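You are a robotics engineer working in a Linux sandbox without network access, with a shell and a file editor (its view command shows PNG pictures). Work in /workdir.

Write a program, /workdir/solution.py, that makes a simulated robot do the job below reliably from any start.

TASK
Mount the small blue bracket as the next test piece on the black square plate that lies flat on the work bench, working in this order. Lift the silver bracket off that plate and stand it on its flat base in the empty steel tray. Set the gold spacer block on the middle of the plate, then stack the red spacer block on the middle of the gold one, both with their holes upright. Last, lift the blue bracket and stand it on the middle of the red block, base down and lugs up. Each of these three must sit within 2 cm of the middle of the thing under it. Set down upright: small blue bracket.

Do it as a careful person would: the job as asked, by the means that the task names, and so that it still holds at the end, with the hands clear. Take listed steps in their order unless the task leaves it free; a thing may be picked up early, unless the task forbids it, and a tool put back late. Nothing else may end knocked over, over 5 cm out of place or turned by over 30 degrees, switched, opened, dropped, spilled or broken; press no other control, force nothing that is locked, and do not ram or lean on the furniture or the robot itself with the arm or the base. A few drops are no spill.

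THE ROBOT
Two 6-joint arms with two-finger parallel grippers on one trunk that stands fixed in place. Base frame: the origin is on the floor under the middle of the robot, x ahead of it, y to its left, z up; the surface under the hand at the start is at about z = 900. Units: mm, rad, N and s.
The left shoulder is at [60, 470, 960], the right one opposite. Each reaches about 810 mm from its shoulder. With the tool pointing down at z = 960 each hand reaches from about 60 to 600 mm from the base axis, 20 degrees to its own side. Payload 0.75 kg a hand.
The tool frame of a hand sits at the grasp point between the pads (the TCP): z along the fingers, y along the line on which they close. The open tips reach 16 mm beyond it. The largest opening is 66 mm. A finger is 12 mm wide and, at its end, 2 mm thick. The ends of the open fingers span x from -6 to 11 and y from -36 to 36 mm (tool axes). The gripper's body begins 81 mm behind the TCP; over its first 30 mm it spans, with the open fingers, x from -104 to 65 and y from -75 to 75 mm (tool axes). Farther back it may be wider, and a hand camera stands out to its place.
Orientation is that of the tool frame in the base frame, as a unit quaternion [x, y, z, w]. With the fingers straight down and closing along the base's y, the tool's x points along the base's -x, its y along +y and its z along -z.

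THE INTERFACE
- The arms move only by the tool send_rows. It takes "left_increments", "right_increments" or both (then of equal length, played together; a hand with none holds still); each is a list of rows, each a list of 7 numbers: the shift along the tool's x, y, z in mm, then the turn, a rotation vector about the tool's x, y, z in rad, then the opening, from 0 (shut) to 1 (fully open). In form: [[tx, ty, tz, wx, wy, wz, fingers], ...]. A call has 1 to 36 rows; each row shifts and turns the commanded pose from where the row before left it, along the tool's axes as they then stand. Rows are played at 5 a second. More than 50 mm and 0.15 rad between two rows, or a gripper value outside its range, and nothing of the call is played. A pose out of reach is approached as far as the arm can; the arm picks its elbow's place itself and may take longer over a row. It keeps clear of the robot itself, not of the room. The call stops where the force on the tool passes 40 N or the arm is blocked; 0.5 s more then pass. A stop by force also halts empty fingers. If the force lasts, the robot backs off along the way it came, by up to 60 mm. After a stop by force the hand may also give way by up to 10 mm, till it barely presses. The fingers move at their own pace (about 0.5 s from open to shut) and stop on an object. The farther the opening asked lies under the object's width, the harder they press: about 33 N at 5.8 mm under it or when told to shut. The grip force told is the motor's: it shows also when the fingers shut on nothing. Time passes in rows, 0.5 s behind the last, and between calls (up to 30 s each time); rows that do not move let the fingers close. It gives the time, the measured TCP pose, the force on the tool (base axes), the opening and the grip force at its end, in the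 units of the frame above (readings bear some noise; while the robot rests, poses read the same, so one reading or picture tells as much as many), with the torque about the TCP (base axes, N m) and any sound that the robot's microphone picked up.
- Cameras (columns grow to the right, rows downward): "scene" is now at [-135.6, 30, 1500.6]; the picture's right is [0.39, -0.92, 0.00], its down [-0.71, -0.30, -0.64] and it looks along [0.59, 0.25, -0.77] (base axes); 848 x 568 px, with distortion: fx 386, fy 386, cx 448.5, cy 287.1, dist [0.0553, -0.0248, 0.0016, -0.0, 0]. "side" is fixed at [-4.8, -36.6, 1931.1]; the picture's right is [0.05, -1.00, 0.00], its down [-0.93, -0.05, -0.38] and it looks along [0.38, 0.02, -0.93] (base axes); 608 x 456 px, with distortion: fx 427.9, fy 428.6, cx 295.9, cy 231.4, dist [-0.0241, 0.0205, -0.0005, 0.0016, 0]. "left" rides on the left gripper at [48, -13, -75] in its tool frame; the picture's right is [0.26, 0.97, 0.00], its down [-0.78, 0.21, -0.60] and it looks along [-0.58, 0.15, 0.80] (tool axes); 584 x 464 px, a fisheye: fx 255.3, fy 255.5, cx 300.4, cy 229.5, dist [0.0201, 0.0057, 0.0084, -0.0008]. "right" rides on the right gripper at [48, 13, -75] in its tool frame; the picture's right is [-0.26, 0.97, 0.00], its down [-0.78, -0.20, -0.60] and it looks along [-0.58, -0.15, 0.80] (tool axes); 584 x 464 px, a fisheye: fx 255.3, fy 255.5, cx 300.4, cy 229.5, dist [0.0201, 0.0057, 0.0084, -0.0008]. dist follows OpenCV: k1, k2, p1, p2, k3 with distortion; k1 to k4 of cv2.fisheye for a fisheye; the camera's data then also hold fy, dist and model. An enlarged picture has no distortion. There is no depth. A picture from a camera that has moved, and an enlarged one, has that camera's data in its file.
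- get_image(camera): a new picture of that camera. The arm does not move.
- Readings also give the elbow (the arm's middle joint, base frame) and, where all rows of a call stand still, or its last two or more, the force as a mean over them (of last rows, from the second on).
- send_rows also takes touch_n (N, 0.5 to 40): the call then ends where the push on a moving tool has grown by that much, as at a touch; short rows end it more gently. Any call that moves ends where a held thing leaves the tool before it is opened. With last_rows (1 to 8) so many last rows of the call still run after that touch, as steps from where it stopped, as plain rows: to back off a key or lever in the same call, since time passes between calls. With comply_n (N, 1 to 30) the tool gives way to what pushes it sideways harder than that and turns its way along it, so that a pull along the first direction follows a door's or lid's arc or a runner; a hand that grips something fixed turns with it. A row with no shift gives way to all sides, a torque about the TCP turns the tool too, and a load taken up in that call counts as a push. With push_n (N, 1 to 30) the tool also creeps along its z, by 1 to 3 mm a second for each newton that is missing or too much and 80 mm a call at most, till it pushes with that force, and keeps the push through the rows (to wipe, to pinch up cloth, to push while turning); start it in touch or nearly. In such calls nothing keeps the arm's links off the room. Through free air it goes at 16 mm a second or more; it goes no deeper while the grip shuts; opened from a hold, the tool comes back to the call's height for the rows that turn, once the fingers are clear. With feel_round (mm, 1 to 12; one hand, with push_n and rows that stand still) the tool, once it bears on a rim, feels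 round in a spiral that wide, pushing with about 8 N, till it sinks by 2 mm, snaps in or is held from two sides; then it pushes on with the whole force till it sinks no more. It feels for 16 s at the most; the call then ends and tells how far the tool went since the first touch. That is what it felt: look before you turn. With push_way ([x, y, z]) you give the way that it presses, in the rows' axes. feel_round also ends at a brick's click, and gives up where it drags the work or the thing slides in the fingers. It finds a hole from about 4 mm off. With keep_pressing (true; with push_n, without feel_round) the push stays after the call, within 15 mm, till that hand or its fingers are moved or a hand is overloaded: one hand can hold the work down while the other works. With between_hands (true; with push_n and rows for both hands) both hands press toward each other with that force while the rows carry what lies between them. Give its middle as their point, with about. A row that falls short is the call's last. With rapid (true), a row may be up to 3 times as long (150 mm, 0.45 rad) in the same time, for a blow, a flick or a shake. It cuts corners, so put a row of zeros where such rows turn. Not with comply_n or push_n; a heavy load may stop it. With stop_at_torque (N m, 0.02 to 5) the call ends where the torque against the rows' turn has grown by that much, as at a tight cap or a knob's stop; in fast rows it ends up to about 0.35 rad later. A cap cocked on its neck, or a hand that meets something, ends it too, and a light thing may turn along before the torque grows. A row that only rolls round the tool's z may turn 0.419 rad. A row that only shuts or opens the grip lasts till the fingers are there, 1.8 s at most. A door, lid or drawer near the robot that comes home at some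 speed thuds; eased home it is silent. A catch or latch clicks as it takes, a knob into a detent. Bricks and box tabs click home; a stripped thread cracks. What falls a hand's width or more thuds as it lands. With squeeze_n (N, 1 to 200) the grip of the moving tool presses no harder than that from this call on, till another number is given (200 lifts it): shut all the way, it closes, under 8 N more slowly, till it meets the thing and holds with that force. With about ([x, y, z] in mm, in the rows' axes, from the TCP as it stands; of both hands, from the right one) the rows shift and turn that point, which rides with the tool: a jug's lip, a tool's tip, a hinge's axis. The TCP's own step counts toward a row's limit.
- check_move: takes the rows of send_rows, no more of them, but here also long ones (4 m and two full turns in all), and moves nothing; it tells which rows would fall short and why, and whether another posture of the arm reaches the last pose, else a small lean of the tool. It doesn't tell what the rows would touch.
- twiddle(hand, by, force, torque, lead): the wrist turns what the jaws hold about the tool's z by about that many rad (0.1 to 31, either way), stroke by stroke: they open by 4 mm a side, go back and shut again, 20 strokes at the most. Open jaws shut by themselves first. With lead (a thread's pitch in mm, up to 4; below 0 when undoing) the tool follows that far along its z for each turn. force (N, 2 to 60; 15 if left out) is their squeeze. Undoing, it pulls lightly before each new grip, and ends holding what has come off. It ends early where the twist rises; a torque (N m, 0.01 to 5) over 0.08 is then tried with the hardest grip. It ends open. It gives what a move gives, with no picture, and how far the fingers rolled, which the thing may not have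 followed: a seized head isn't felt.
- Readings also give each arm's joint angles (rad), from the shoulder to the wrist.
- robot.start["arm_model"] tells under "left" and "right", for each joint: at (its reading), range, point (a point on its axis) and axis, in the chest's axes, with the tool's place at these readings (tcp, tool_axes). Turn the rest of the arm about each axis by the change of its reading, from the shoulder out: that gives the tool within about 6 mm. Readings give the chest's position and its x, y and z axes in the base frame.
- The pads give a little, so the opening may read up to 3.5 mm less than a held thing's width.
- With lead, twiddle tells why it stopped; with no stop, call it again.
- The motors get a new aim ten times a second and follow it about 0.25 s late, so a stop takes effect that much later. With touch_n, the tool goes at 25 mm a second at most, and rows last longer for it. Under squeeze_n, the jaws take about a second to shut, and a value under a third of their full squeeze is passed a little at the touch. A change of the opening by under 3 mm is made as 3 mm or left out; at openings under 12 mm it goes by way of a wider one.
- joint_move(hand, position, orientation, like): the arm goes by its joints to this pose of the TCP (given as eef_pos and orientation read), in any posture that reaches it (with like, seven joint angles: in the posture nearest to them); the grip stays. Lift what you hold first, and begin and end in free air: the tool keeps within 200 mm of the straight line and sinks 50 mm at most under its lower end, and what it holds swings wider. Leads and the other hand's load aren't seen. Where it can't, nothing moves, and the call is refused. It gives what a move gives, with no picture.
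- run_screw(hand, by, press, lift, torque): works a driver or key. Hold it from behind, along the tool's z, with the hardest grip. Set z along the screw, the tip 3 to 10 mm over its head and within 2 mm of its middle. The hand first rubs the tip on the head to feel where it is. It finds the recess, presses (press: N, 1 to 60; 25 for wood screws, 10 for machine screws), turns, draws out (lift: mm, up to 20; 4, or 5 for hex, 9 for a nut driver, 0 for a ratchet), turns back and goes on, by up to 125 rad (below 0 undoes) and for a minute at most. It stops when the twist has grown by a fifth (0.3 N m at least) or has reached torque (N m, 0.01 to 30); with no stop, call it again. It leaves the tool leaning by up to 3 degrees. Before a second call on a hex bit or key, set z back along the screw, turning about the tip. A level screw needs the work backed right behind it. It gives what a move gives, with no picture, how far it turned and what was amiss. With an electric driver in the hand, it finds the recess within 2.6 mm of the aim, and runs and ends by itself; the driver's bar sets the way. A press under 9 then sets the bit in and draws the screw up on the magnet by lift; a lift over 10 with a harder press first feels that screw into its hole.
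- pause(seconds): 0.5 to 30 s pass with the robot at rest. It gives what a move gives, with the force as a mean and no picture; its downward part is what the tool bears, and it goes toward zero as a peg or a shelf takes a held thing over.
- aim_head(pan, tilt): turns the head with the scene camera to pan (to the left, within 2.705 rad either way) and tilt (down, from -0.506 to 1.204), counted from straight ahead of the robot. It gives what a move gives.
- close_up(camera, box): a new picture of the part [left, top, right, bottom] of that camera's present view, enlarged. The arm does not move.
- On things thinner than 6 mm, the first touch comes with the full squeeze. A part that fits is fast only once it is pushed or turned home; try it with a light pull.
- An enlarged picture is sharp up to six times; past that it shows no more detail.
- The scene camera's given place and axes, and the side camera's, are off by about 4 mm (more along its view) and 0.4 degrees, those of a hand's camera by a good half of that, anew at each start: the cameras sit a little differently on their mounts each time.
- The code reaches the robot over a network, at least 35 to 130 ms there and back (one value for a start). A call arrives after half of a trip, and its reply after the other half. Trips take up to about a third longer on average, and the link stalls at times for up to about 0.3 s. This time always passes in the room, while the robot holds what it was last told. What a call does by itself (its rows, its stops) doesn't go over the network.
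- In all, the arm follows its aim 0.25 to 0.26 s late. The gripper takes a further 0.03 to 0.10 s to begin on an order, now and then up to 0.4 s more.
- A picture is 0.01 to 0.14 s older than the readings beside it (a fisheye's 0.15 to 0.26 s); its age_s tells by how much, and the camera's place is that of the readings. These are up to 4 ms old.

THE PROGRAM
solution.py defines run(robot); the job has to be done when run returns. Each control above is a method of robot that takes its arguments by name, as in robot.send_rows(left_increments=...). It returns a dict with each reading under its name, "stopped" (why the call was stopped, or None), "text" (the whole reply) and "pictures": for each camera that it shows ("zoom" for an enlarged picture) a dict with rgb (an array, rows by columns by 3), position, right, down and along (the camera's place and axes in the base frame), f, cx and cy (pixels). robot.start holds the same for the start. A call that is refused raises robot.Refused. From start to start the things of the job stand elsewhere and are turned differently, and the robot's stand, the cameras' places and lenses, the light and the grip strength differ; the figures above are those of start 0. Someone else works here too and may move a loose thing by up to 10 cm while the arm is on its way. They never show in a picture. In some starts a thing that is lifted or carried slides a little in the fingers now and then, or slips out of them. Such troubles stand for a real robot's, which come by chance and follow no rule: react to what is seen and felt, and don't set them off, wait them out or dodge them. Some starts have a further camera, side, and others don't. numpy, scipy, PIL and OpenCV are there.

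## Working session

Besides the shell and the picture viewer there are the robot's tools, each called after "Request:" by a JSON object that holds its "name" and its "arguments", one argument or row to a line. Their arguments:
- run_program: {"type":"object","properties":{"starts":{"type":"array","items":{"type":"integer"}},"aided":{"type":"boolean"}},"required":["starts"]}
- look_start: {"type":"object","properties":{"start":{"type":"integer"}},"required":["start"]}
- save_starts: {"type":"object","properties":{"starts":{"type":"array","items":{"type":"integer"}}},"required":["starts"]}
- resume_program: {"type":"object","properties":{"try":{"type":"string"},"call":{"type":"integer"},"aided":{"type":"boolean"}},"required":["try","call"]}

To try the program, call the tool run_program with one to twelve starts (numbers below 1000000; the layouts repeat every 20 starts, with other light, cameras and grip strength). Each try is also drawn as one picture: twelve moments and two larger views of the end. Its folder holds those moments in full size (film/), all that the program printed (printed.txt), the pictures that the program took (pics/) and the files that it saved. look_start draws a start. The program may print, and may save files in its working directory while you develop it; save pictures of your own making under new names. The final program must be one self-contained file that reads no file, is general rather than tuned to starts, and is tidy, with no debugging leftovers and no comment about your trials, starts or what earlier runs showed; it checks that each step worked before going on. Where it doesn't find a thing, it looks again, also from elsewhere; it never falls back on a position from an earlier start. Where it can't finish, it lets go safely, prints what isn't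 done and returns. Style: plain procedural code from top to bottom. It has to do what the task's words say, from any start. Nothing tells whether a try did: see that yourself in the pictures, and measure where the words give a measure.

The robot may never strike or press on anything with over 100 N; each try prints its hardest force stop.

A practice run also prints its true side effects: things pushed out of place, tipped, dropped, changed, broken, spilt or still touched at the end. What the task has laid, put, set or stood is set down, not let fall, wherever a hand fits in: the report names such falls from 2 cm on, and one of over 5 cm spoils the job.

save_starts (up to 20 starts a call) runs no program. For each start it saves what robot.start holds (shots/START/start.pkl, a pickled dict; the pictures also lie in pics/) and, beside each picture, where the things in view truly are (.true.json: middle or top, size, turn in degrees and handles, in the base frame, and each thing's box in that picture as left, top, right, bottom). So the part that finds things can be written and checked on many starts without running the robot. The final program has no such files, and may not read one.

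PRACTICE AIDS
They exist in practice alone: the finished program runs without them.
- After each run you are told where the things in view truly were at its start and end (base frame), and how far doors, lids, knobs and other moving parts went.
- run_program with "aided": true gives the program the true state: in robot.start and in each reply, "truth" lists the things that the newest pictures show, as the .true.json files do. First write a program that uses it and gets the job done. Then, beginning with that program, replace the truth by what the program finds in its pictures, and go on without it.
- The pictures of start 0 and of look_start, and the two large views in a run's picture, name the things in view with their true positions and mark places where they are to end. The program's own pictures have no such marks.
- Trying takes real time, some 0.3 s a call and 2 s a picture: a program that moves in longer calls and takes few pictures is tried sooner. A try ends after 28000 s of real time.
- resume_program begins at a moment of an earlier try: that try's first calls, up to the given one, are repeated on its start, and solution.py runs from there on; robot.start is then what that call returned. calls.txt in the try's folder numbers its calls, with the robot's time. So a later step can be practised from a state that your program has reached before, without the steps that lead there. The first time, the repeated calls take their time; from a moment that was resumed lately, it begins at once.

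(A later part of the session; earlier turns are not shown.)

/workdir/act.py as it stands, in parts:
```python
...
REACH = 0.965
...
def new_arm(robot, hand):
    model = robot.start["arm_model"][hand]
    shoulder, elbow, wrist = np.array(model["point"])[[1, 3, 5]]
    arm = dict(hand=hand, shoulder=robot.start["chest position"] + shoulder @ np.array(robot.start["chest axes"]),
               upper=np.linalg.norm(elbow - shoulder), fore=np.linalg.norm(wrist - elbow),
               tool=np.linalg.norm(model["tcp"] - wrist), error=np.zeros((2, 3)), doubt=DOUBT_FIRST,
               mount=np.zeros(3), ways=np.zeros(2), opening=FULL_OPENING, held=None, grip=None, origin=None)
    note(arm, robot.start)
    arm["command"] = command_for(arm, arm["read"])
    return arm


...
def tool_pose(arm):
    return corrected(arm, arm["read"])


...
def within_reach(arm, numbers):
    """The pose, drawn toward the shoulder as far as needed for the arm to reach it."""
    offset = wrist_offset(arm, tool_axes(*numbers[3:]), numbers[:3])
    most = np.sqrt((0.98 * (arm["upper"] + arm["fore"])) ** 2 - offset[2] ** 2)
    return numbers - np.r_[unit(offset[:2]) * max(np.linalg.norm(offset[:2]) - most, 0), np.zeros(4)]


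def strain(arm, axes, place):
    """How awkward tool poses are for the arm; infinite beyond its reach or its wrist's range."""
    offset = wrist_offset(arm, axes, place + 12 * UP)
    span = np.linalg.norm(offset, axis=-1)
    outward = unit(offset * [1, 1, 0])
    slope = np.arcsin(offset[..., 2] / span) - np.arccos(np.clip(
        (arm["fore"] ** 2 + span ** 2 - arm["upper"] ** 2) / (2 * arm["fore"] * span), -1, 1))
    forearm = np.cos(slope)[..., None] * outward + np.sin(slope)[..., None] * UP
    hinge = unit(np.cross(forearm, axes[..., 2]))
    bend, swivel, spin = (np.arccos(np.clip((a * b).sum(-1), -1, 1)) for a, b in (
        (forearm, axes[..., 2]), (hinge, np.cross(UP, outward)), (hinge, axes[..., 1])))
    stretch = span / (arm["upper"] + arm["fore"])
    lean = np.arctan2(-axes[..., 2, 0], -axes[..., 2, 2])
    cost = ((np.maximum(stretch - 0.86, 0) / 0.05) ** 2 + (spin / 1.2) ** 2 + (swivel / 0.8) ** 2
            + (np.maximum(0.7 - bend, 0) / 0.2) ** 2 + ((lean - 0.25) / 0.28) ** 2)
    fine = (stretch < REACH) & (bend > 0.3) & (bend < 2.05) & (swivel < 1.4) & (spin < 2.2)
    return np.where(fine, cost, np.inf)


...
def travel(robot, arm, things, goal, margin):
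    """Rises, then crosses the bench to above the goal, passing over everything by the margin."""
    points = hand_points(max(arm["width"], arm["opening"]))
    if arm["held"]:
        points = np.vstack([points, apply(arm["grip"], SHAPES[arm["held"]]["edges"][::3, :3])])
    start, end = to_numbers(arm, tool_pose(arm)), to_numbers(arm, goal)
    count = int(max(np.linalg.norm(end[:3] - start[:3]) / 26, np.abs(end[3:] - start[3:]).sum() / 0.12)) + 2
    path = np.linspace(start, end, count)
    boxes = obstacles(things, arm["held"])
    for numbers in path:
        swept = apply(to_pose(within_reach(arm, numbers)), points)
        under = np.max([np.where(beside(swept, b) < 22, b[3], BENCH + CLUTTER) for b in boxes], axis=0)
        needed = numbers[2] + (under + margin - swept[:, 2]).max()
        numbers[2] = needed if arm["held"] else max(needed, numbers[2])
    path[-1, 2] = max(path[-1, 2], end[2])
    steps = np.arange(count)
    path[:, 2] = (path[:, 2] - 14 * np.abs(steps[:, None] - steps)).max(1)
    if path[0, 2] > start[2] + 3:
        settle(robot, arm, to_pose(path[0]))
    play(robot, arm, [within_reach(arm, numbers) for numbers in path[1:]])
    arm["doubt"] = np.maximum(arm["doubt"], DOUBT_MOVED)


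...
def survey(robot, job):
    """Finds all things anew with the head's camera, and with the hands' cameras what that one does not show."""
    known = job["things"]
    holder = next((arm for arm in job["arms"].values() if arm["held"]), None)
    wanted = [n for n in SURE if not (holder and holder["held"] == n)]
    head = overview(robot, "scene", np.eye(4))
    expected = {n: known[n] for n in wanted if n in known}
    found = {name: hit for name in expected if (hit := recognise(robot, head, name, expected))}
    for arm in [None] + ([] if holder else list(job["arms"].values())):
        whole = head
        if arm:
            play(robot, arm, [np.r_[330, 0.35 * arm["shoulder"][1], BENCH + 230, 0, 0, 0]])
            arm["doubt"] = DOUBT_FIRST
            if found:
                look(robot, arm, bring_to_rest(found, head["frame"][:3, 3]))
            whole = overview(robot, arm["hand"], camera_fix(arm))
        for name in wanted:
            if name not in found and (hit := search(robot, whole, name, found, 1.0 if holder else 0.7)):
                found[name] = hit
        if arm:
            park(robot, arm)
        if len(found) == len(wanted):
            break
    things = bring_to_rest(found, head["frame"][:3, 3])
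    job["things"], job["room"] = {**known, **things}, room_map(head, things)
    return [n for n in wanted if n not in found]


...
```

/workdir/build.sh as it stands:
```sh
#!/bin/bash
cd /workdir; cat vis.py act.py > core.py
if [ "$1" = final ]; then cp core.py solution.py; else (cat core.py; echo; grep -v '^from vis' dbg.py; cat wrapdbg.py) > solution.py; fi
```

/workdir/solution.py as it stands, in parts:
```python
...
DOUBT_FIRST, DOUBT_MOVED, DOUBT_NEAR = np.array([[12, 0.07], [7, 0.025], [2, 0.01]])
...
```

```bash
cd /workdir; python3 - <<'E'
s=open('act.py').read()
def rep(a,b):
    global s
    assert s.count(a)==1,(s.count(a),a); s=s.replace(a,b)
rep('(np.maximum(stretch - 0.86, 0) / 0.05) ** 2','(np.maximum(stretch - 0.87, 0) / 0.035) ** 2')
rep('''    fine = (stretch < REACH)''','''    for frame in arm["mishaps"]:
        alike = (axes * frame[:3, :3]).sum((-2, -1)) > 1 + 2 * np.cos(0.2)
        cost = cost + 1.5 * (alike & (np.linalg.norm(place - frame[:3, 3], axis=-1) < 70))
    fine = (stretch < REACH)''')
rep('"""How awkward tool poses are for the arm; infinite beyond its reach or its wrist\'s range."""','"""How awkward tool poses are for the arm, the more so near a mishap; infinite where it cannot take them."""')
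rep('grip=None, origin=None)','grip=None, origin=None, mishaps=[])')
rep('''                arm["doubt"] = DOUBT_FIRST
            if job["setbacks"] > 5''','''                arm["doubt"] = DOUBT_FIRST
                arm["mishaps"].append(tool_pose(arm))
            if job["setbacks"] > 5''')
rep('''np.maximum(arm["doubt"], DOUBT_MOVED)''','''np.maximum(arm["doubt"], DOUBT_MOVED if abs(end[4] - start[4]) < 0.65 else DOUBT_FIRST)''')
rep('(0.98 * (arm','(0.975 * (arm')
open('act.py','w').write(s)
E
./build.sh; cat harness.py >> solution.py; cat >> solution.py <<'E'
MESS=[(_rim,'silver','tray',0,10,0),(_rim,'blue','plate',0,-4,1),(_rim,'red','tray',0,-6,0)]
E
```

```text
(no output)
```

Request:
{"name": "run_program", "arguments": {
  "starts": [4,9,2],
  "aided": true
}}

```text
start 4: the program crashed; ended at 77 s after 72 calls; force stops 0; side effects: none; picture: runs/014_start4/film.png
truly, at the start (base frame, mm): plain bracket middle [470.0, -9.0, 924.0], turned -90.0 degrees; parts tray top [517.0, -209.0, 903.0], turned -24.0 degrees; spacer block middle [339.0, -9.0, 912.0], turned 49.0 degrees; black test plate middle [470.0, -9.0, 902.0], turned -90.0 degrees; spacer block middle [390.0, 189.0, 912.0], turned -158.0 degrees; small blue bracket middle [467.0, 135.0, 919.0], turned 0.0 degrees; steel parts tray middle [517.0, -209.0, 911.0], turned -24.0 degrees; hose offcut middle [565.0, 31.0, 905.0], turned -90.0 degrees; pusher middle [625.0, 213.0, 921.0], slid to 0.0 (shut 0.0, open 112.0)
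truly, at the end (base frame, mm): plain bracket middle [533.0, -175.0, 934.0], turned -116.0 degrees; parts tray top [517.0, -209.0, 903.0], turned -24.0 degrees; spacer block middle [339.0, -9.0, 912.0], turned 49.0 degrees; black test plate middle [470.0, -9.0, 902.0], turned -90.0 degrees; spacer block middle [390.0, 189.0, 912.0], turned -158.0 degrees; small blue bracket middle [420.0, -10.0, 922.0], turned -90.0 degrees; spanner middle [572.0, -419.0, 904.0], turned -93.0 degrees; hex key middle [562.0, -579.0, 902.0], turned -87.0 degrees; steel parts tray middle [517.0, -209.0, 911.0], turned -24.0 degrees
truly, parts that move: pusher slides from 0 (shut) to 112 (open) mm: 0 at the start, 0 to 0 on the way, 0 at the end; clamp jaw slides from 0 (shut) to 58 (open) mm: 0 at the start, 0 to 0 on the way, 0 at the end; lift platen slides from 0 (shut) to 100 (open) mm: 100 at the start, 100 to 100 on the way, 100 at the end; air start button slides from 0 (shut) to 3 (open) mm: -0 at the start, -0 to -0 on the way, -0 at the end; air vent button slides from 0 (shut) to 3 (open) mm: -0 at the start, -0 to -0 on the way, -0 at the end; lift lever turns from -25 (shut) to 25 (open) degrees: 25 at the start, 25 to 25 on the way, 25 at the end
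Traceback (most recent call last):
  File "solution.py", line 1251, in run
    try: _run(_R(robot))
         ~~~~^^^^^^^^^^^
  File "solution.py", line 1300, in _run
    try: f(robot,job,*a)
         ~^^^^^^^^^^^^^^
  File "solution.py", line 1294, in _rim
    c,h,T=best; P('HARNESS rim',name,c)
    ^^^^^
ValueError: not enough values to unpack (expected 3, got 1)

start 9: the program crashed; ended at 86 s after 78 calls; force stops 0; side effects: none; picture: runs/014_start9/film.png
truly, at the start (base frame, mm): plain bracket middle [420.0, -47.0, 924.0], turned -90.0 degrees; parts tray top [381.0, -362.0, 903.0], turned -6.0 degrees; spacer block middle [296.0, 5.0, 912.0], turned 69.0 degrees; black test plate middle [420.0, -47.0, 902.0], turned -90.0 degrees; spacer block middle [359.0, 92.0, 912.0], turned -119.0 degrees; small blue bracket middle [444.0, 113.0, 919.0], turned 0.0 degrees; steel parts tray middle [381.0, -362.0, 911.0], turned -6.0 degrees; hose offcut middle [515.0, -7.0, 905.0], turned -90.0 degrees; pusher middle [575.0, 263.0, 921.0], slid to 0.0 (shut 0.0, open 112.0); lift platen middle [685.0, -309.0, 1181.0], slid to 100.0 (shut 0.0, open 100.0); spanner middle [522.0, -457.0, 904.0], turned -93.0 degrees; air start button middle [666.0, -398.0, 938.0], slid to -0.0 (shut 0.0, open 3.0)
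truly, at the end (base frame, mm): plain bracket middle [458.0, -369.0, 935.0], turned 173.0 degrees; parts tray top [381.0, -362.0, 903.0], turned -6.0 degrees; spacer block middle [296.0, 5.0, 912.0], turned 69.0 degrees; black test plate middle [420.0, -47.0, 902.0], turned -90.0 degrees; spacer block middle [359.0, 92.0, 912.0], turned -119.0 degrees; small blue bracket middle [374.0, -43.0, 923.0], turned -90.0 degrees; steel parts tray middle [381.0, -362.0, 911.0], turned -6.0 degrees; spanner middle [522.0, -457.0, 904.0], turned -93.0 degrees; hex key middle [512.0, -617.0, 902.0], turned -87.0 degrees; pusher middle [575.0, 263.0, 921.0], slid to 0.0 (shut 0.0, open 112.0); air vent button middle [666.0, -438.0, 938.0], slid to -0.0 (shut 0.0, open 3.0); air start button middle [666.0, -398.0, 938.0], slid to -0.0 (shut 0.0, open 3.0); lift platen middle [685.0, -309.0, 1181.0], slid to 100.0 (shut 0.0, open 100.0)
truly, parts that move: pusher slides from 0 (shut) to 112 (open) mm: 0 at the start, 0 to 0 on the way, 0 at the end; lift platen slides from 0 (shut) to 100 (open) mm: 100 at the start, 100 to 100 on the way, 100 at the end; air start button slides from 0 (shut) to 3 (open) mm: -0 at the start, -0 to -0 on the way, -0 at the end; air vent button slides from 0 (shut) to 3 (open) mm: -0 at the start, -0 to -0 on the way, -0 at the end; clamp jaw slides from 0 (shut) to 58 (open) mm: 0 at the start, 0 to 0 on the way, 0 at the end; lift speed knob turns from 0 (shut) to 180 (open) degrees: 90 at the start, 90 to 90 on the way, 90 at the end
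Traceback (most recent call last):
  File "solution.py", line 1251, in run
    try: _run(_R(robot))
         ~~~~^^^^^^^^^^^
  File "solution.py", line 1300, in _run
    try: f(robot,job,*a)
         ~^^^^^^^^^^^^^^
  File "solution.py", line 1294, in _rim
    c,h,T=best; P('HARNESS rim',name,c)
    ^^^^^
ValueError: not enough values to unpack (expected 3, got 1)

start 2: the program crashed; ended at 89 s after 79 calls; force stops 0; side effects: none; picture: runs/014_start2/film.png
truly, at the start (base frame, mm): plain bracket middle [470.0, -59.0, 924.0], turned -90.0 degrees; parts tray top [474.0, -257.0, 903.0], turned -169.0 degrees; spacer block middle [321.0, -187.0, 912.0], turned 38.0 degrees; black test plate middle [470.0, -59.0, 902.0], turned -90.0 degrees; spacer block middle [415.0, 165.0, 912.0], turned -147.0 degrees; small blue bracket middle [493.0, 44.0, 919.0], turned 0.0 degrees; steel parts tray middle [474.0, -257.0, 911.0], turned -169.0 degrees; hose offcut middle [565.0, -19.0, 905.0], turned -90.0 degrees; pusher middle [625.0, 313.0, 921.0], slid to 0.0 (shut 0.0, open 112.0)
truly, at the end (base frame, mm): plain bracket middle [554.0, -241.0, 936.0], turned -169.0 degrees; parts tray top [474.0, -257.0, 903.0], turned -169.0 degrees; spacer block middle [321.0, -187.0, 912.0], turned 38.0 degrees; black test plate middle [471.0, -59.0, 902.0], turned -90.0 degrees; spacer block middle [415.0, 165.0, 912.0], turned -147.0 degrees; small blue bracket middle [423.0, -53.0, 922.0], turned -90.0 degrees; spanner middle [572.0, -469.0, 904.0], turned -93.0 degrees; steel parts tray middle [474.0, -257.0, 911.0], turned -169.0 degrees; hex key middle [562.0, -629.0, 902.0], turned -87.0 degrees; pusher middle [625.0, 313.0, 921.0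], slid to 0.0 (shut 0.0, open 112.0)
truly, parts that move: pusher slides from 0 (shut) to 112 (open) mm: 0 at the start, 0 to 0 on the way, 0 at the end; lift platen slides from 0 (shut) to 100 (open) mm: 100 at the start, 100 to 100 on the way, 100 at the end; air start button slides from 0 (shut) to 3 (open) mm: -0 at the start, -0 to -0 on the way, -0 at the end; air vent button slides from 0 (shut) to 3 (open) mm: -0 at the start, -0 to -0 on the way, -0 at the end; clamp jaw slides from 0 (shut) to 58 (open) mm: 0 at the start, 0 to 0 on the way, 0 at the end
Traceback (most recent call last):
  File "solution.py", line 1251, in run
    try: _run(_R(robot))
         ~~~~^^^^^^^^^^^
  File "solution.py", line 1300, in _run
    try: f(robot,job,*a)
         ~^^^^^^^^^^^^^^
  File "solution.py", line 1294, in _rim
    c,h,T=best; P('HARNESS rim',name,c)
    ^^^^^
ValueError: not enough values to unpack (expected 3, got 1)
```

```bash
cd /workdir; cat build.sh; cat harness.py; wc -l vis.py act.py; cat act.py
```

```text
#!/bin/bash
cd /workdir; cat vis.py act.py > core.py
if [ "$1" = final ]; then cp core.py solution.py; else (cat core.py; echo; grep -v '^from vis' dbg.py; cat wrapdbg.py) > solution.py; fi

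# ======== test harness: makes a mess first, then runs the program
import itertools
_main=_run
def _prep(robot,job):
    for arm in job["arms"].values(): park(robot,arm)
    robot.aim_head(pan=0.0,tilt=0.85); survey(robot,job)
def _lay(robot,job,name):
    _prep(robot,job); th=job['things']; best=(np.inf,)
    spots=free_spots(job,name); rng=np.random.default_rng(int(abs(th['plate'][1,3])*7))
    spots=spots[rng.choice(len(spots),6)]; boxes=obstacles(th,name)
    for cost,h in holds(job,name):
        L=standing_lean(name,h['grip'])[0]
        if cost==np.inf or abs(L)<.6 or (name not in BLOCKS and h['width']!=LUG_LENGTH): continue
        arm=job['arms'][h['hand']]
        for s,hd in itertools.product(spots,HEADINGS[::2]):
            ax=tool_axes(hd,L-np.sign(L)*np.pi/2); T=pose(ax,0); F=T@h['grip']
            T=shifted(T,s-np.r_[F[:2,3],corners(name,F)[:,2].min()-3])
            c=cost+strain(arm,ax,T[:3,3])+rng.uniform(0,25)
            if c<best[0]:
                c+=crowding(apply(T,hand_points(h['opening'])),boxes,job['room'],BENCH)
                if c<best[0]: best=(c,h,T)
    if len(best)==1: P('HARNESS cannot lay',name); return
    c,h,T=best; arm=job['arms'][h['hand']]
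    P('HARNESS lay',name,c,_n(arm,th[name]@np.linalg.inv(h['grip'])),_n(arm,T))
    take(robot,job,name,h); travel(robot,arm,th,shifted(T,25*UP),MARGIN); confirm(robot,job,arm,None)
    settle(robot,arm,shifted(T,8*UP)); lower(robot,arm,shifted(T,-3*UP)); arm['held']=None; set_fingers(robot,arm,h['opening'])
def _rim(robot,job,name,other,edge,inward,across):
    _prep(robot,job); th=job['things']; w=plan(job,name,None); arm=job['arms'][w['hand']]; best=(np.inf,)
    F=th[other]; top=corners(other,F)[:,2].max()
    for q in range(4):
        n=turn(q*np.pi/2*UP)@[1,0,0]; half=np.abs(n)@SHAPES[other]['size']/2
        for yaw in (0,np.pi):
            G=pose(F[:3,:3]@turn((q*np.pi/2+yaw+across*np.pi/2)*UP),apply(F,n*(half-inward))); G[2,3]=top+2+SHAPES[name]['size'][2]/2
            for cost,h in holds(job,name):
                if cost>12 or h['hand']!=w['hand']: continue
                T=G@np.linalg.inv(h['grip']); c=cost+strain(arm,T[:3,:3],T[:3,3])
                if c<best[0]: best=(c,h,T)
    c,h,T=best; P('HARNESS rim',name,c)
    take(robot,job,name,h); travel(robot,arm,th,shifted(T,25*UP),MARGIN); confirm(robot,job,arm,None)
    settle(robot,arm,shifted(T,10*UP)); confirm(robot,job,arm,None); settle(robot,arm,shifted(T,2*UP),3,3); arm['held']=None; set_fingers(robot,arm,FULL_OPENING)
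def _run(robot):
    job=dict(things={},setbacks=0,arms={hand:new_arm(robot,hand) for hand in("left","right")})
    for f,*a in MESS:
        try: f(robot,job,*a)
        except Trouble as e:
            P('HARNESS trouble',e)
            for arm in job['arms'].values():
                arm['held']=None; set_fingers(robot,arm,FULL_OPENING)
    for arm in job["arms"].values(): park(robot,arm)
    P('HARNESS over')
    robot.start={**robot.start,**{k:v for k,v in _S['reply'].items() if k.startswith(('left','right'))}}
    _main(robot)
  489 vis.py
  657 act.py
 1146 total


# ---------------------------------------------------------------- the arms

FULL_OPENING = 66.0
EMPTY = 4.0
SLACK = np.array([0.019, 0.008])
SAG = np.array([4.6e-5, 2e-5])
MOST_LAG = np.array([8, 8, 8, 0.04, 0.04, 0.04])
ROUNDS = 24
MARGIN = 20.0
LUG_LENGTH = 29.0
TIP_GAP = dict(gold=7.0, red=7.0, silver=9.0, blue=9.0)
REACH = 0.965
STEPS = (("silver", "tray"), ("gold", "plate"), ("red", "gold"), ("blue", "red"))
TITLES = dict(silver="silver bracket", tray="steel tray", gold="gold block", plate="black plate",
              red="red block", blue="blue bracket")


def wrap(angle):
    return (angle + np.pi) % (2 * np.pi) - np.pi


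def tool_axes(heading, lean, roll=0.0):
    """The tool's axes when its fingers lean from straight down toward a heading."""
    angles = np.stack(np.broadcast_arrays(heading, -np.asarray(lean), roll), -1)
    return (Rotation.from_euler("ZYX", angles.reshape(-1, 3)).as_matrix() @ DOWN).reshape(angles.shape[:-1] + (3, 3))


def bearing(arm, place):
    return np.arctan2(place[..., 1] - arm["shoulder"][1], place[..., 0] - arm["shoulder"][0])


def to_numbers(arm, frame):
    """A tool pose as place, heading, lean and roll; the heading runs on as the wrist turns."""
    heading, pitch, roll = Rotation.from_matrix(frame[:3, :3] @ DOWN).as_euler("ZYX")
    ahead = bearing(arm, frame[:3, 3])
    return np.r_[frame[:3, 3], ahead + wrap(heading - ahead), -pitch, roll]


def to_pose(numbers):
    return pose(tool_axes(*numbers[3:]), numbers[:3])


def note(arm, reply):
    hand = arm["hand"]
    arm["read"] = pose(Rotation.from_quat(reply[hand + "_orientation"]).as_matrix(), reply[hand + "_eef_pos"])
    arm["width"] = reply[hand + "_gripper_width"]


def new_arm(robot, hand):
    model = robot.start["arm_model"][hand]
    shoulder, elbow, wrist = np.array(model["point"])[[1, 3, 5]]
    arm = dict(hand=hand, shoulder=robot.start["chest position"] + shoulder @ np.array(robot.start["chest axes"]),
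               upper=np.linalg.norm(elbow - shoulder), fore=np.linalg.norm(wrist - elbow),
               tool=np.linalg.norm(model["tcp"] - wrist), error=np.zeros((2, 3)), doubt=DOUBT_FIRST,
               mount=np.zeros(3), ways=np.zeros(2), opening=FULL_OPENING, held=None, grip=None, origin=None, mishaps=[])
    note(arm, robot.start)
    arm["command"] = command_for(arm, arm["read"])
    return arm


def corrected(arm, frame, sign=1):
    """From a pose as the motors read it to the true one, or back. The error turns with the arm's bearing."""
    shift, twist = sign * arm["error"] @ turn(bearing(arm, frame[:3, 3]) * UP).T
    return pose(turn(twist) @ frame[:3, :3], frame[:3, 3] + shift)


def tool_pose(arm):
    return corrected(arm, arm["read"])


def wrist_offset(arm, axes, place):
    return place - arm["tool"] * axes[..., 2] - arm["shoulder"]


def within_reach(arm, numbers):
    """The pose, drawn toward the shoulder as far as needed for the arm to reach it."""
    offset = wrist_offset(arm, tool_axes(*numbers[3:]), numbers[:3])
    most = np.sqrt((0.975 * (arm["upper"] + arm["fore"])) ** 2 - offset[2] ** 2)
    return numbers - np.r_[unit(offset[:2]) * max(np.linalg.norm(offset[:2]) - most, 0), np.zeros(4)]


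def strain(arm, axes, place):
    """How awkward tool poses are for the arm, the more so near a mishap; infinite where it cannot take them."""
    offset = wrist_offset(arm, axes, place + 12 * UP)
    span = np.linalg.norm(offset, axis=-1)
    outward = unit(offset * [1, 1, 0])
    slope = np.arcsin(offset[..., 2] / span) - np.arccos(np.clip(
        (arm["fore"] ** 2 + span ** 2 - arm["upper"] ** 2) / (2 * arm["fore"] * span), -1, 1))
    forearm = np.cos(slope)[..., None] * outward + np.sin(slope)[..., None] * UP
    hinge = unit(np.cross(forearm, axes[..., 2]))
    bend, swivel, spin = (np.arccos(np.clip((a * b).sum(-1), -1, 1)) for a, b in (
        (forearm, axes[..., 2]), (hinge, np.cross(UP, outward)), (hinge, axes[..., 1])))
    stretch = span / (arm["upper"] + arm["fore"])
    lean = np.arctan2(-axes[..., 2, 0], -axes[..., 2, 2])
    cost = ((np.maximum(stretch - 0.87, 0) / 0.035) ** 2 + (spin / 1.2) ** 2 + (swivel / 0.8) ** 2
            + (np.maximum(0.7 - bend, 0) / 0.2) ** 2 + ((lean - 0.25) / 0.28) ** 2)
    for frame in arm["mishaps"]:
        alike = (axes * frame[:3, :3]).sum((-2, -1)) > 1 + 2 * np.cos(0.2)
        cost = cost + 1.5 * (alike & (np.linalg.norm(place - frame[:3, 3], axis=-1) < 70))
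    fine = (stretch < REACH) & (bend > 0.3) & (bend < 2.05) & (swivel < 1.4) & (spin < 2.2)
    return np.where(fine, cost, np.inf)


def linkage(arm, frame):
    """The shoulder's and the elbow's angle at a tool pose, their places, and the direction of their axes."""
    offset = wrist_offset(arm, frame[:3, :3], frame[:3, 3])
    span, upper, fore = np.linalg.norm(offset), arm["upper"], arm["fore"]
    inner = np.arccos(np.clip([(upper ** 2 + span ** 2 - fore ** 2) / (2 * upper * span),
                               (upper ** 2 + fore ** 2 - span ** 2) / (2 * upper * fore)], -1, 1))
    rise, outward = np.arcsin(offset[2] / span) + inner[0], unit(offset * [1, 1, 0])
    joints = arm["shoulder"] + np.outer([0, upper], np.cos(rise) * outward + np.sin(rise) * UP)
    return np.array([rise, inner[1]]), joints, np.cross(outward, UP)


def command_for(arm, frame):
    """What to command for a pose: shoulder and elbow sag, and stay behind by their slack in the way they last went."""
    _, joints, axis = linkage(arm, frame)
    leads = SLACK * arm["ways"] + SAG * np.cross(axis, frame[:3, 3] - joints)[:, 2]
    for joint, lead in zip(joints[::-1], leads[::-1]):
        frame = pose(turn(lead * axis), joint) @ upright(-joint) @ frame
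    return to_numbers(arm, frame)


def in_steps(path):
    """The path after its first pose, in steps that are short enough for one row each."""
    counts = [int(max(np.linalg.norm(d[:3]) / 32, np.abs(d[3:]).sum() / 0.14)) + 1 for d in np.diff(path, axis=0)]
    return [numbers for a, b, count in zip(path, path[1:], counts) for numbers in np.linspace(a, b, count + 1)[1:]]


def drive(robot, arm, commands):
    """Sends the arm through commanded poses and waits a row at the end."""
    steps = in_steps([arm["command"], *commands, commands[-1]])
    for start in range(0, len(steps), 36):
        poses = [to_pose(numbers) for numbers in [arm["command"]] + steps[start:start + 36]]
        rows = [np.r_[step[:3, 3], turn_of(step[:3, :3]), arm["opening"] / FULL_OPENING].tolist()
                for step in np.linalg.inv(poses[:-1]) @ poses[1:]]
        reply = robot.send_rows(**{arm["hand"] + "_increments": rows})
        note(arm, reply)
        arm["command"] = to_numbers(arm, arm["read"] if reply["stopped"] else poses[-1])
        if reply["stopped"]:
            raise Trouble(f"the {arm['hand']} arm {reply['stopped'].split(';')[0]}")


def play(robot, arm, path):
    """Moves through true poses, given as numbers, and takes up a joint's slack wherever it turns back."""
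    path = [to_numbers(arm, corrected(arm, to_pose(numbers), -1)) for numbers in path]
    frames = [to_pose(numbers) for numbers in in_steps([to_numbers(arm, arm["read"])] + path)]
    angles, commands = linkage(arm, arm["read"])[0], []
    for last, frame in zip([arm["read"]] + frames, frames):
        change = linkage(arm, frame)[0] - angles
        change[np.abs(change) < 0.004] = 0
        ways = np.where(change, np.sign(change), arm["ways"])
        if (ways != arm["ways"]).any():
            arm["ways"] = ways
            commands.append(command_for(arm, last))
        commands.append(command_for(arm, frame))
        angles += change
    drive(robot, arm, commands)
    # Rows are relative, so what is left of the lag is made up for by counting on from where the arm has got to.
    arm["command"] += np.clip(command_for(arm, arm["read"]) - arm["command"], -MOST_LAG, MOST_LAG)


def settle(robot, arm, goal, aside=8.0, height=5.0):
    """Moves to a true pose, and again where the joints lag by more than is allowed."""
    numbers = within_reach(arm, to_numbers(arm, goal))
    for _ in range(3):
        play(robot, arm, [numbers])
        miss = tool_pose(arm)[:3, 3] - numbers[:3]
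        if np.linalg.norm(miss[:2]) < aside and -height - 2 < miss[2] < height:
            return


def set_fingers(robot, arm, opening):
    arm["opening"] = opening
    note(arm, robot.send_rows(**{arm["hand"] + "_increments": [[0, 0, 0, 0, 0, 0, opening / FULL_OPENING]] * 2}))


# ---------------------------------------------------------------- keeping clear

def hand_points(opening):
    """Points on the fingers and the gripper's body, in the tool's frame."""
    sections = ((16, -6, 11, 3), (6, -6, 13, 7), (-6, -7, 15, 11), (-20, -8, 19, 16), (-36, -9, 23, 24),
                (-44, -10, 27, 36), (-62, -10, 27, 38))
    fingers = [[x, side * (opening / 2 + y), z] for z, back, front, thick in sections
               for x in np.linspace(back, front, 3) for y in (0, thick) for side in (-1, 1)]
    return np.vstack([fingers, grid(np.linspace(-110, 70, 10), np.linspace(-75, 75, 9), [-81])])


def obstacles(things, leave_out):
    """Each solid part as an upright box: middle, axes and half sizes seen from above, and its top."""
    boxes = []
    for name in set(things) - {leave_out}:
        for solid in SHAPES[name]["solids"]:
            points = apply(things[name], solid)
            middle, size, angle = cv2.minAreaRect(points[:, :2].astype(np.float32))
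            boxes.append((np.array(middle), turn(np.radians(angle) * UP)[:2, :2], np.array(size) / 2, points[:, 2].max()))
    return boxes


def beside(points, obstacle):
    middle, axes, half, _ = obstacle
    return np.linalg.norm(np.maximum(np.abs((points[..., :2] - middle) @ axes) - half, 0), axis=-1)


def crowding(points, boxes, room, floor):
    """A cost for how near the points come to what stands higher than the floor; infinite where they would touch."""
    gap = min([np.maximum(beside(points, b), points[:, 2] - b[3]).min() for b in boxes if b[3] > floor + 2] + [20])
    low = points[points[:, 2] < BENCH + 18]
    on_clutter = len(low) > 0 and sample(room, map_cell(low)).min() < CELL
    if gap < 2.5 or points[:, 2].min() < floor - 1:
        return np.inf
    return (max(14 - gap, 0) / 3.5) ** 2 + 5 * on_clutter


def travel(robot, arm, things, goal, margin):
    """Rises, then crosses the bench to above the goal, passing over everything by the margin."""
    points = hand_points(max(arm["width"], arm["opening"]))
    if arm["held"]:
        points = np.vstack([points, apply(arm["grip"], SHAPES[arm["held"]]["edges"][::3, :3])])
    start, end = to_numbers(arm, tool_pose(arm)), to_numbers(arm, goal)
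    count = int(max(np.linalg.norm(end[:3] - start[:3]) / 26, np.abs(end[3:] - start[3:]).sum() / 0.12)) + 2
    path = np.linspace(start, end, count)
    boxes = obstacles(things, arm["held"])
    for numbers in path:
        swept = apply(to_pose(within_reach(arm, numbers)), points)
        under = np.max([np.where(beside(swept, b) < 22, b[3], BENCH + CLUTTER) for b in boxes], axis=0)
        needed = numbers[2] + (under + margin - swept[:, 2]).max()
        numbers[2] = needed if arm["held"] else max(needed, numbers[2])
    path[-1, 2] = max(path[-1, 2], end[2])
    steps = np.arange(count)
    path[:, 2] = (path[:, 2] - 14 * np.abs(steps[:, None] - steps)).max(1)
    if path[0, 2] > start[2] + 3:
        settle(robot, arm, to_pose(path[0]))
    play(robot, arm, [within_reach(arm, numbers) for numbers in path[1:]])
    arm["doubt"] = np.maximum(arm["doubt"], DOUBT_MOVED if abs(end[4] - start[4]) < 0.65 else DOUBT_FIRST)


def park(robot, arm):
    """Takes the hand up and to its own side, out of the head camera's way."""
< truncated lines 302-395 >
...he hands' cameras what that one does not show."""
    known = job["things"]
    holder = next((arm for arm in job["arms"].values() if arm["held"]), None)
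    wanted = [n for n in SURE if not (holder and holder["held"] == n)]
    head = overview(robot, "scene", np.eye(4))
    expected = {n: known[n] for n in wanted if n in known}
    found = {name: hit for name in expected if (hit := recognise(robot, head, name, expected))}
    for arm in [None] + ([] if holder else list(job["arms"].values())):
        whole = head
        if arm:
            play(robot, arm, [np.r_[330, 0.35 * arm["shoulder"][1], BENCH + 230, 0, 0, 0]])
            arm["doubt"] = DOUBT_FIRST
            if found:
                look(robot, arm, bring_to_rest(found, head["frame"][:3, 3]))
            whole = overview(robot, arm["hand"], camera_fix(arm))
        for name in wanted:
            if name not in found and (hit := search(robot, whole, name, found, 1.0 if holder else 0.7)):
                found[name] = hit
        if arm:
            park(robot, arm)
        if len(found) == len(wanted):
            break
    things = bring_to_rest(found, head["frame"][:3, 3])
    job["things"], job["room"] = {**known, **things}, room_map(head, things)
    return [n for n in wanted if n not in found]


# ---------------------------------------------------------------- planning

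HEADINGS = np.radians(np.arange(-180, 180, 10))
LEANS = np.radians(np.arange(-45, 51, 5))


def tool_place(name, axes, middle, bottom):
    """Where the tool must be to have the thing's middle between its pads and its tips just off the ground."""
    tips = np.maximum(*[-(axes @ [x, 0, 16])[..., 2] for x in (-6, 11)])
    place = middle - axes @ [2.5, 0, 7]
    place[..., 2] = bottom + tips + TIP_GAP[name]
    return place


def grips(name):
    """Ways to hold the thing so that it can be stood up: its pose in the tool's frame, the width there and a cost.

    A block may be held either way up, and a bracket, if need be, by the ends of its lugs."""
    size = SHAPES[name]["size"]
    for quarter in range(4):
        for axes in tool_axes(quarter * np.pi / 2, LEANS):
            grip = np.linalg.inv(pose(axes, tool_place(name, axes, np.zeros(3), -size[2] / 2)))
            if name in BLOCKS:
                yield grip @ pose(DOWN, 0), size[1], 0
            if name in BLOCKS or quarter in (0, 2):
                yield grip, size[1], 0
            elif abs(axes[2, 0]) > 0.4:
                yield shifted(grip, 9 * UP), LUG_LENGTH, 20


def strain_table(arm, name, spots):
    """The strain of standing the thing at each spot, for each heading and lean."""
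    axes = tool_axes(HEADINGS[:, None], LEANS)[None].repeat(len(spots), 0)
    spots = np.array(spots).reshape(-1, 1, 1, 3)
    places = tool_place(name, axes, spots, spots[..., 2])
    return strain(arm, axes, places), axes, places


def best_set_down(job, name, table, lean, opening, extra):
    """The cheapest spot and heading with room for the hand: cost, spot's index and heading."""
    costs, axes, places = table
    costs = costs[..., lean] + extra
    boxes = obstacles(job["things"], name)
    best = (np.inf, None, None)
    for index in np.argsort(costs, axis=None)[:150]:
        i, j = np.unravel_index(index, costs.shape)
        if costs[i, j] >= best[0]:
            break
        tool = pose(axes[i, j, lean], places[i, j, lean])
        points = apply(tool, hand_points(opening))
        floor = points[:42, 2].min() - TIP_GAP[name]
        best = min(best, (costs[i, j] + crowding(points, boxes, job["room"], floor), i, HEADINGS[j]), key=lambda b: b[0])
    return best


def goal_spots(things, under):
    """Where a thing may stand on this one, each with a cost."""
    frame = things[under]
    offsets = grid(np.arange(-45, 46, 15.0), [-8.0, 0, 8], [0]) if under == "tray" else np.zeros((1, 3))
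    spots = apply(frame, offsets)
    spots[:, 2] = surface(under, frame)
    return spots, ((offsets / [30, 8, 1]) ** 2).sum(1)


def free_spots(job, name):
    """Places on the bare bench with room for the thing and a hand."""
    spots = MAP[::6, ::6][job["room"][::6, ::6] > 45] - 10 * UP
    spots = spots[np.abs(spots[:, 1]) < 400]
    for other, frame in job["things"].items():
        if other != name:
            spots = spots[np.array([not lies_over(s, other, frame, -55) for s in spots], bool)]
    return spots


def standing_lean(name, grip):
    """The tool's lean and roll at which the thing that it holds this way stands upright."""
    up = grip[:3, 2] * (-np.sign(grip[2, 2]) if name in BLOCKS else 1)
    return np.arctan2(-up[0], -up[2]), np.arcsin(up[1])


def holds(job, name):
    """All ways to get hold of the thing, each with its cost; just one if a hand has it already."""
    for hand, arm in job["arms"].items():
        if arm["held"]:
            yield 0.0, dict(hand=hand, grip=arm["grip"], opening=FULL_OPENING if name in BLOCKS else 50.0)
            return
    frame, boxes = job["things"][name], obstacles(job["things"], name)
    floor = corners(name, frame)[:, 2].min()
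    for hand, arm in job["arms"].items():
        for grip, width, cost in grips(name):
            tool = frame @ np.linalg.inv(grip)
            cost += strain(arm, tool[:3, :3], tool[:3, 3])
            for opening, narrow in ((width + 26, 0), (width + 16, 2)) if cost < np.inf else ():
                swept = np.vstack([apply(tool, hand_points(opening) - [0, 0, back]) for back in (0, 15, 30, 55)])
                yield (cost + narrow + crowding(swept, boxes, job["room"], floor),
                       dict(hand=hand, grip=grip, width=width, opening=opening))


def plan(job, name, under):
    """Chooses hand, grasp and set-down. What no one hand can bring all the way is passed on by way of the bench."""
    things, arms = job["things"], job["arms"]
    halts = free_spots(job, name)
    at_halts = {hand: strain_table(arm, name, halts) for hand, arm in arms.items()}
    onward = np.linalg.norm(halts - things[name][:3, 3], axis=1)[:, None] / 200
    if under:
        spots, spot_costs = goal_spots(things, under)
        opening = min(SHAPES[name]["size"][1] + 26, FULL_OPENING)
        direct = {hand: [best_set_down(job, name, table, lean, opening, spot_costs[:, None]) for lean in range(len(LEANS))]
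                  for hand, arm in arms.items() for table in [strain_table(arm, name, spots)]}
        second = np.min([(at_halts[hand][0] + [d[0] for d in direct[hand]]).min(2) for hand in arms], axis=0)
        quarters = range(4) if name in BLOCKS else (0, 2)
        onward = onward + RELAY_COST + np.min([np.roll(second, q * len(HEADINGS) // 4, 1) for q in quarters], axis=0)
    best = dict(cost=np.inf)
    for cost, hold in sorted(holds(job, name), key=lambda h: h[0]):
        lean_gaps = np.abs(LEANS - standing_lean(name, hold["grip"])[0])
        if cost >= best["cost"] or lean_gaps.min() > 0.06:
            continue
        hand, lean = hold["hand"], lean_gaps.argmin()
        if under and cost + direct[hand][lean][0] < best["cost"]:
            rest, i, heading = direct[hand][lean]
            best = dict(hold, cost=cost + rest, under=under, spot=spots[i], heading=heading)
        if cost + onward.min(initial=np.inf) < best["cost"]:
            rest, i, heading = best_set_down(job, name, at_halts[hand], lean, hold["opening"], onward)
            if cost + rest < best["cost"]:
                best = dict(hold, cost=cost + rest, under=None, spot=halts[i], heading=heading)
    if best["cost"] == np.inf:
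        raise Trouble(f"no hand can take the {TITLES[name]} to its place")
    return best


# ---------------------------------------------------------------- taking and setting down

def take(robot, job, name, way):
    """Closes in on the thing, looking again at each stage, and grips it."""
    things, arm = job["things"], job["arms"][way["hand"]]

    def grasp(back):
        return things[name] @ np.linalg.inv(way["grip"]) @ upright([0, 0, -back])

    arm["opening"] = way["opening"]
    travel(robot, arm, things, shifted(grasp(80), 15 * UP), 45)
    confirm(robot, job, arm, name)
    for back, aside, height in ((62, 12, 12), (42, 5, 6), (18, 4, 5), (0, 3, 2.5)):
        settle(robot, arm, grasp(back), aside, height)
        confirm(robot, job, arm, name)
    if np.linalg.norm((tool_pose(arm) - grasp(0))[:3, 3]) > 7:
        raise Trouble(f"the hand does not get to the {TITLES[name]}")
    set_fingers(robot, arm, 0)
    if abs(arm["width"] + 1 - way["width"]) > 4.5:
        set_fingers(robot, arm, way["opening"])
        raise Trouble(f"the {TITLES[name]} is not between the pads")
    grip = np.linalg.inv(tool_pose(arm)) @ things[name]
    k = np.abs(grip[1, :3]).argmax()
    squared = turn(np.cross(grip[:3, k] * np.sign(grip[1, k]), [0, 1, 0])) @ grip[:3, :3]
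    arm.update(held=name, grip=pose(squared, grip[:3, 3] * [1, 0, 1]), origin=tool_pose(arm))


def set_down(robot, job, way):
    """Carries the held thing over its spot, lines it up by sight, lowers it till it bears, and lets go."""
    things, arm, under = job["things"], job["arms"][way["hand"]], way["under"]
    name = arm["held"]
    offset = way["spot"] - things[under][:3, 3] if under else None

    def goal(above):
        """The tool's pose that holds the thing upright; it comes in on a slant, which the soft joints follow best."""
        spot = things[under][:3, 3] + offset if under else way["spot"]
        slant = UP - 0.4 * unit((spot - arm["shoulder"]) * [1, 1, 0])
        axes = tool_axes(way["heading"], *standing_lean(name, arm["grip"]))
        return pose(axes, spot + above * slant + SHAPES[name]["size"][2] / 2 * UP - axes @ arm["grip"][:3, 3])

    travel(robot, arm, things, goal(26), MARGIN)
    confirm(robot, job, arm, under)
    for above, aside, height in ((18, 8, 6), (9, 3, 4.5)):
        settle(robot, arm, goal(above), aside, height)
        confirm(robot, job, arm, under)
    if np.linalg.norm((tool_pose(arm) - goal(9))[:2, 3]) > 8:
        raise Trouble(f"the hand does not get the {TITLES[name]} over its place")
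    lower(robot, arm, goal(0))
    placed = tool_pose(arm) @ arm["grip"]
    things[name] = pose(levelled(placed[:3, :3]), np.r_[placed[:2, 3], (goal(0) @ arm["grip"])[2, 3]])
    arm["held"] = None
    set_fingers(robot, arm, way["opening"])


def lower(robot, arm, goal):
    """Goes down until what is under the thing holds the soft arm back, then takes the pressure off."""
    pressed = 0.0
    for _ in range(6):
        before = tool_pose(arm)
        by = (goal - before)[:3, 3]
        by = by if by[2] < -4 and pressed < 3 else -4 * UP
        play(robot, arm, [to_numbers(arm, shifted(before, by))])
        pressed = max(pressed + (tool_pose(arm) - before)[2, 3] - by[2], 0)
        early = (tool_pose(arm) - goal)[2, 3]
        if pressed > max(4, early + 2):
            drive(robot, arm, [arm["command"] + np.r_[pressed * UP, np.zeros(3)]])
            arm["command"] = command_for(arm, arm["read"])
            if early < 10:
                return
            break
    raise Trouble(f"the {TITLES[arm['held']]} does not come to rest where it should")


# ---------------------------------------------------------------- the job

def on_top(things, name):
    """The things that stand on this one, the topmost last."""
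    above = [n for n in LOOSE if n != name and things[n][2, 3] > surface(name, things[name])
             and lies_over(things[n][:3, 3], name, things[name], -12)]
    return sorted(above, key=lambda n: things[n][2, 3])


def uprightness(name, frame):
    return abs(frame[2, 2]) if name in BLOCKS else frame[2, 2]


def in_place(things, name, under):
    frame, base = things[name], things[under]
    stands = uprightness(name, frame) > 0.99
    rests = abs(corners(name, frame)[:, 2].min() - surface(under, base)) < 2
    if under == "tray":
        return stands and rests and all(lies_over(p, under, base) for p in corners(name, frame))
    return stands and rests and np.linalg.norm((frame - base)[:2, 3]) < (16 if on_top(things, name) else 9)


def next_move(things):
    """The first step that is not done, or None at the end. What is in its way, or has tipped, goes on the bench."""
    for name, under in STEPS:
        if not in_place(things, name, under):
            in_the_way = [n for n in on_top(things, under) if n != name and under != "tray"] + on_top(things, name)
            if in_the_way:
                return in_the_way[-1], None
            return name, under if uprightness(name, things[name]) > 0.9 else None
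    return None


def work(robot, job):
    """Looks over the bench and makes one move. Tells whether the job is done."""
    holder = next((arm for arm in job["arms"].values() if arm["held"]), None)
    if holder and holder["width"] < EMPTY:
        holder["held"] = holder = None
    for arm in job["arms"].values():
        if arm is holder:
            travel(robot, arm, job["things"], shifted(arm["origin"], 25 * UP), MARGIN)
        else:
            park(robot, arm)
    robot.aim_head(pan=0.0, tilt=0.85)
    missing = survey(robot, job)
    if holder:
        name, under = job["move"]
        way = plan(job, name, None if under in missing or job["setbacks"] > 1 else under)
    elif missing:
        raise Trouble("not found: " + ", ".join(TITLES[n] for n in missing))
    elif not next_move(job["things"]):
        return True
    else:
        name, under = job["move"] = next_move(job["things"])
        way = plan(job, name, under)
        take(robot, job, name, way)
    set_down(robot, job, way)
    return False


def give_up(robot, job):
    """Puts back what a hand still holds, takes the hands away and tells what is left to do."""
    things = job["things"]
    for arm in job["arms"].values():
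        with suppress(Trouble, robot.Refused):
            if arm["held"]:
                travel(robot, arm, things, shifted(arm["origin"], 10 * UP), MARGIN)
                lower(robot, arm, arm["origin"])
        with suppress(Trouble, robot.Refused):
            set_fingers(robot, arm, FULL_OPENING)
            park(robot, arm)
    for name, under in STEPS:
        if len(things) < len(SURE) or not in_place(things, name, under):
            print(f"Not done: the {TITLES[name]} was not seen standing on the {TITLES[under]}.")


def run(robot):
    job = dict(things={}, setbacks=0, arms={hand: new_arm(robot, hand) for hand in ("left", "right")})
    for _ in range(ROUNDS):
        try:
            if work(robot, job):
                print("Done: the silver bracket stands in the tray, and the blue one on the stack.")
                return
            job["setbacks"] = 0
        except (Trouble, robot.Refused) as trouble:
            print(f"Setback: {trouble}.")
            job["setbacks"] += 1
            for arm in job["arms"].values():
                arm["doubt"] = DOUBT_FIRST
                arm["mishaps"].append(tool_pose(arm))
            if job["setbacks"] > 5:
                break
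    give_up(robot, job)
```

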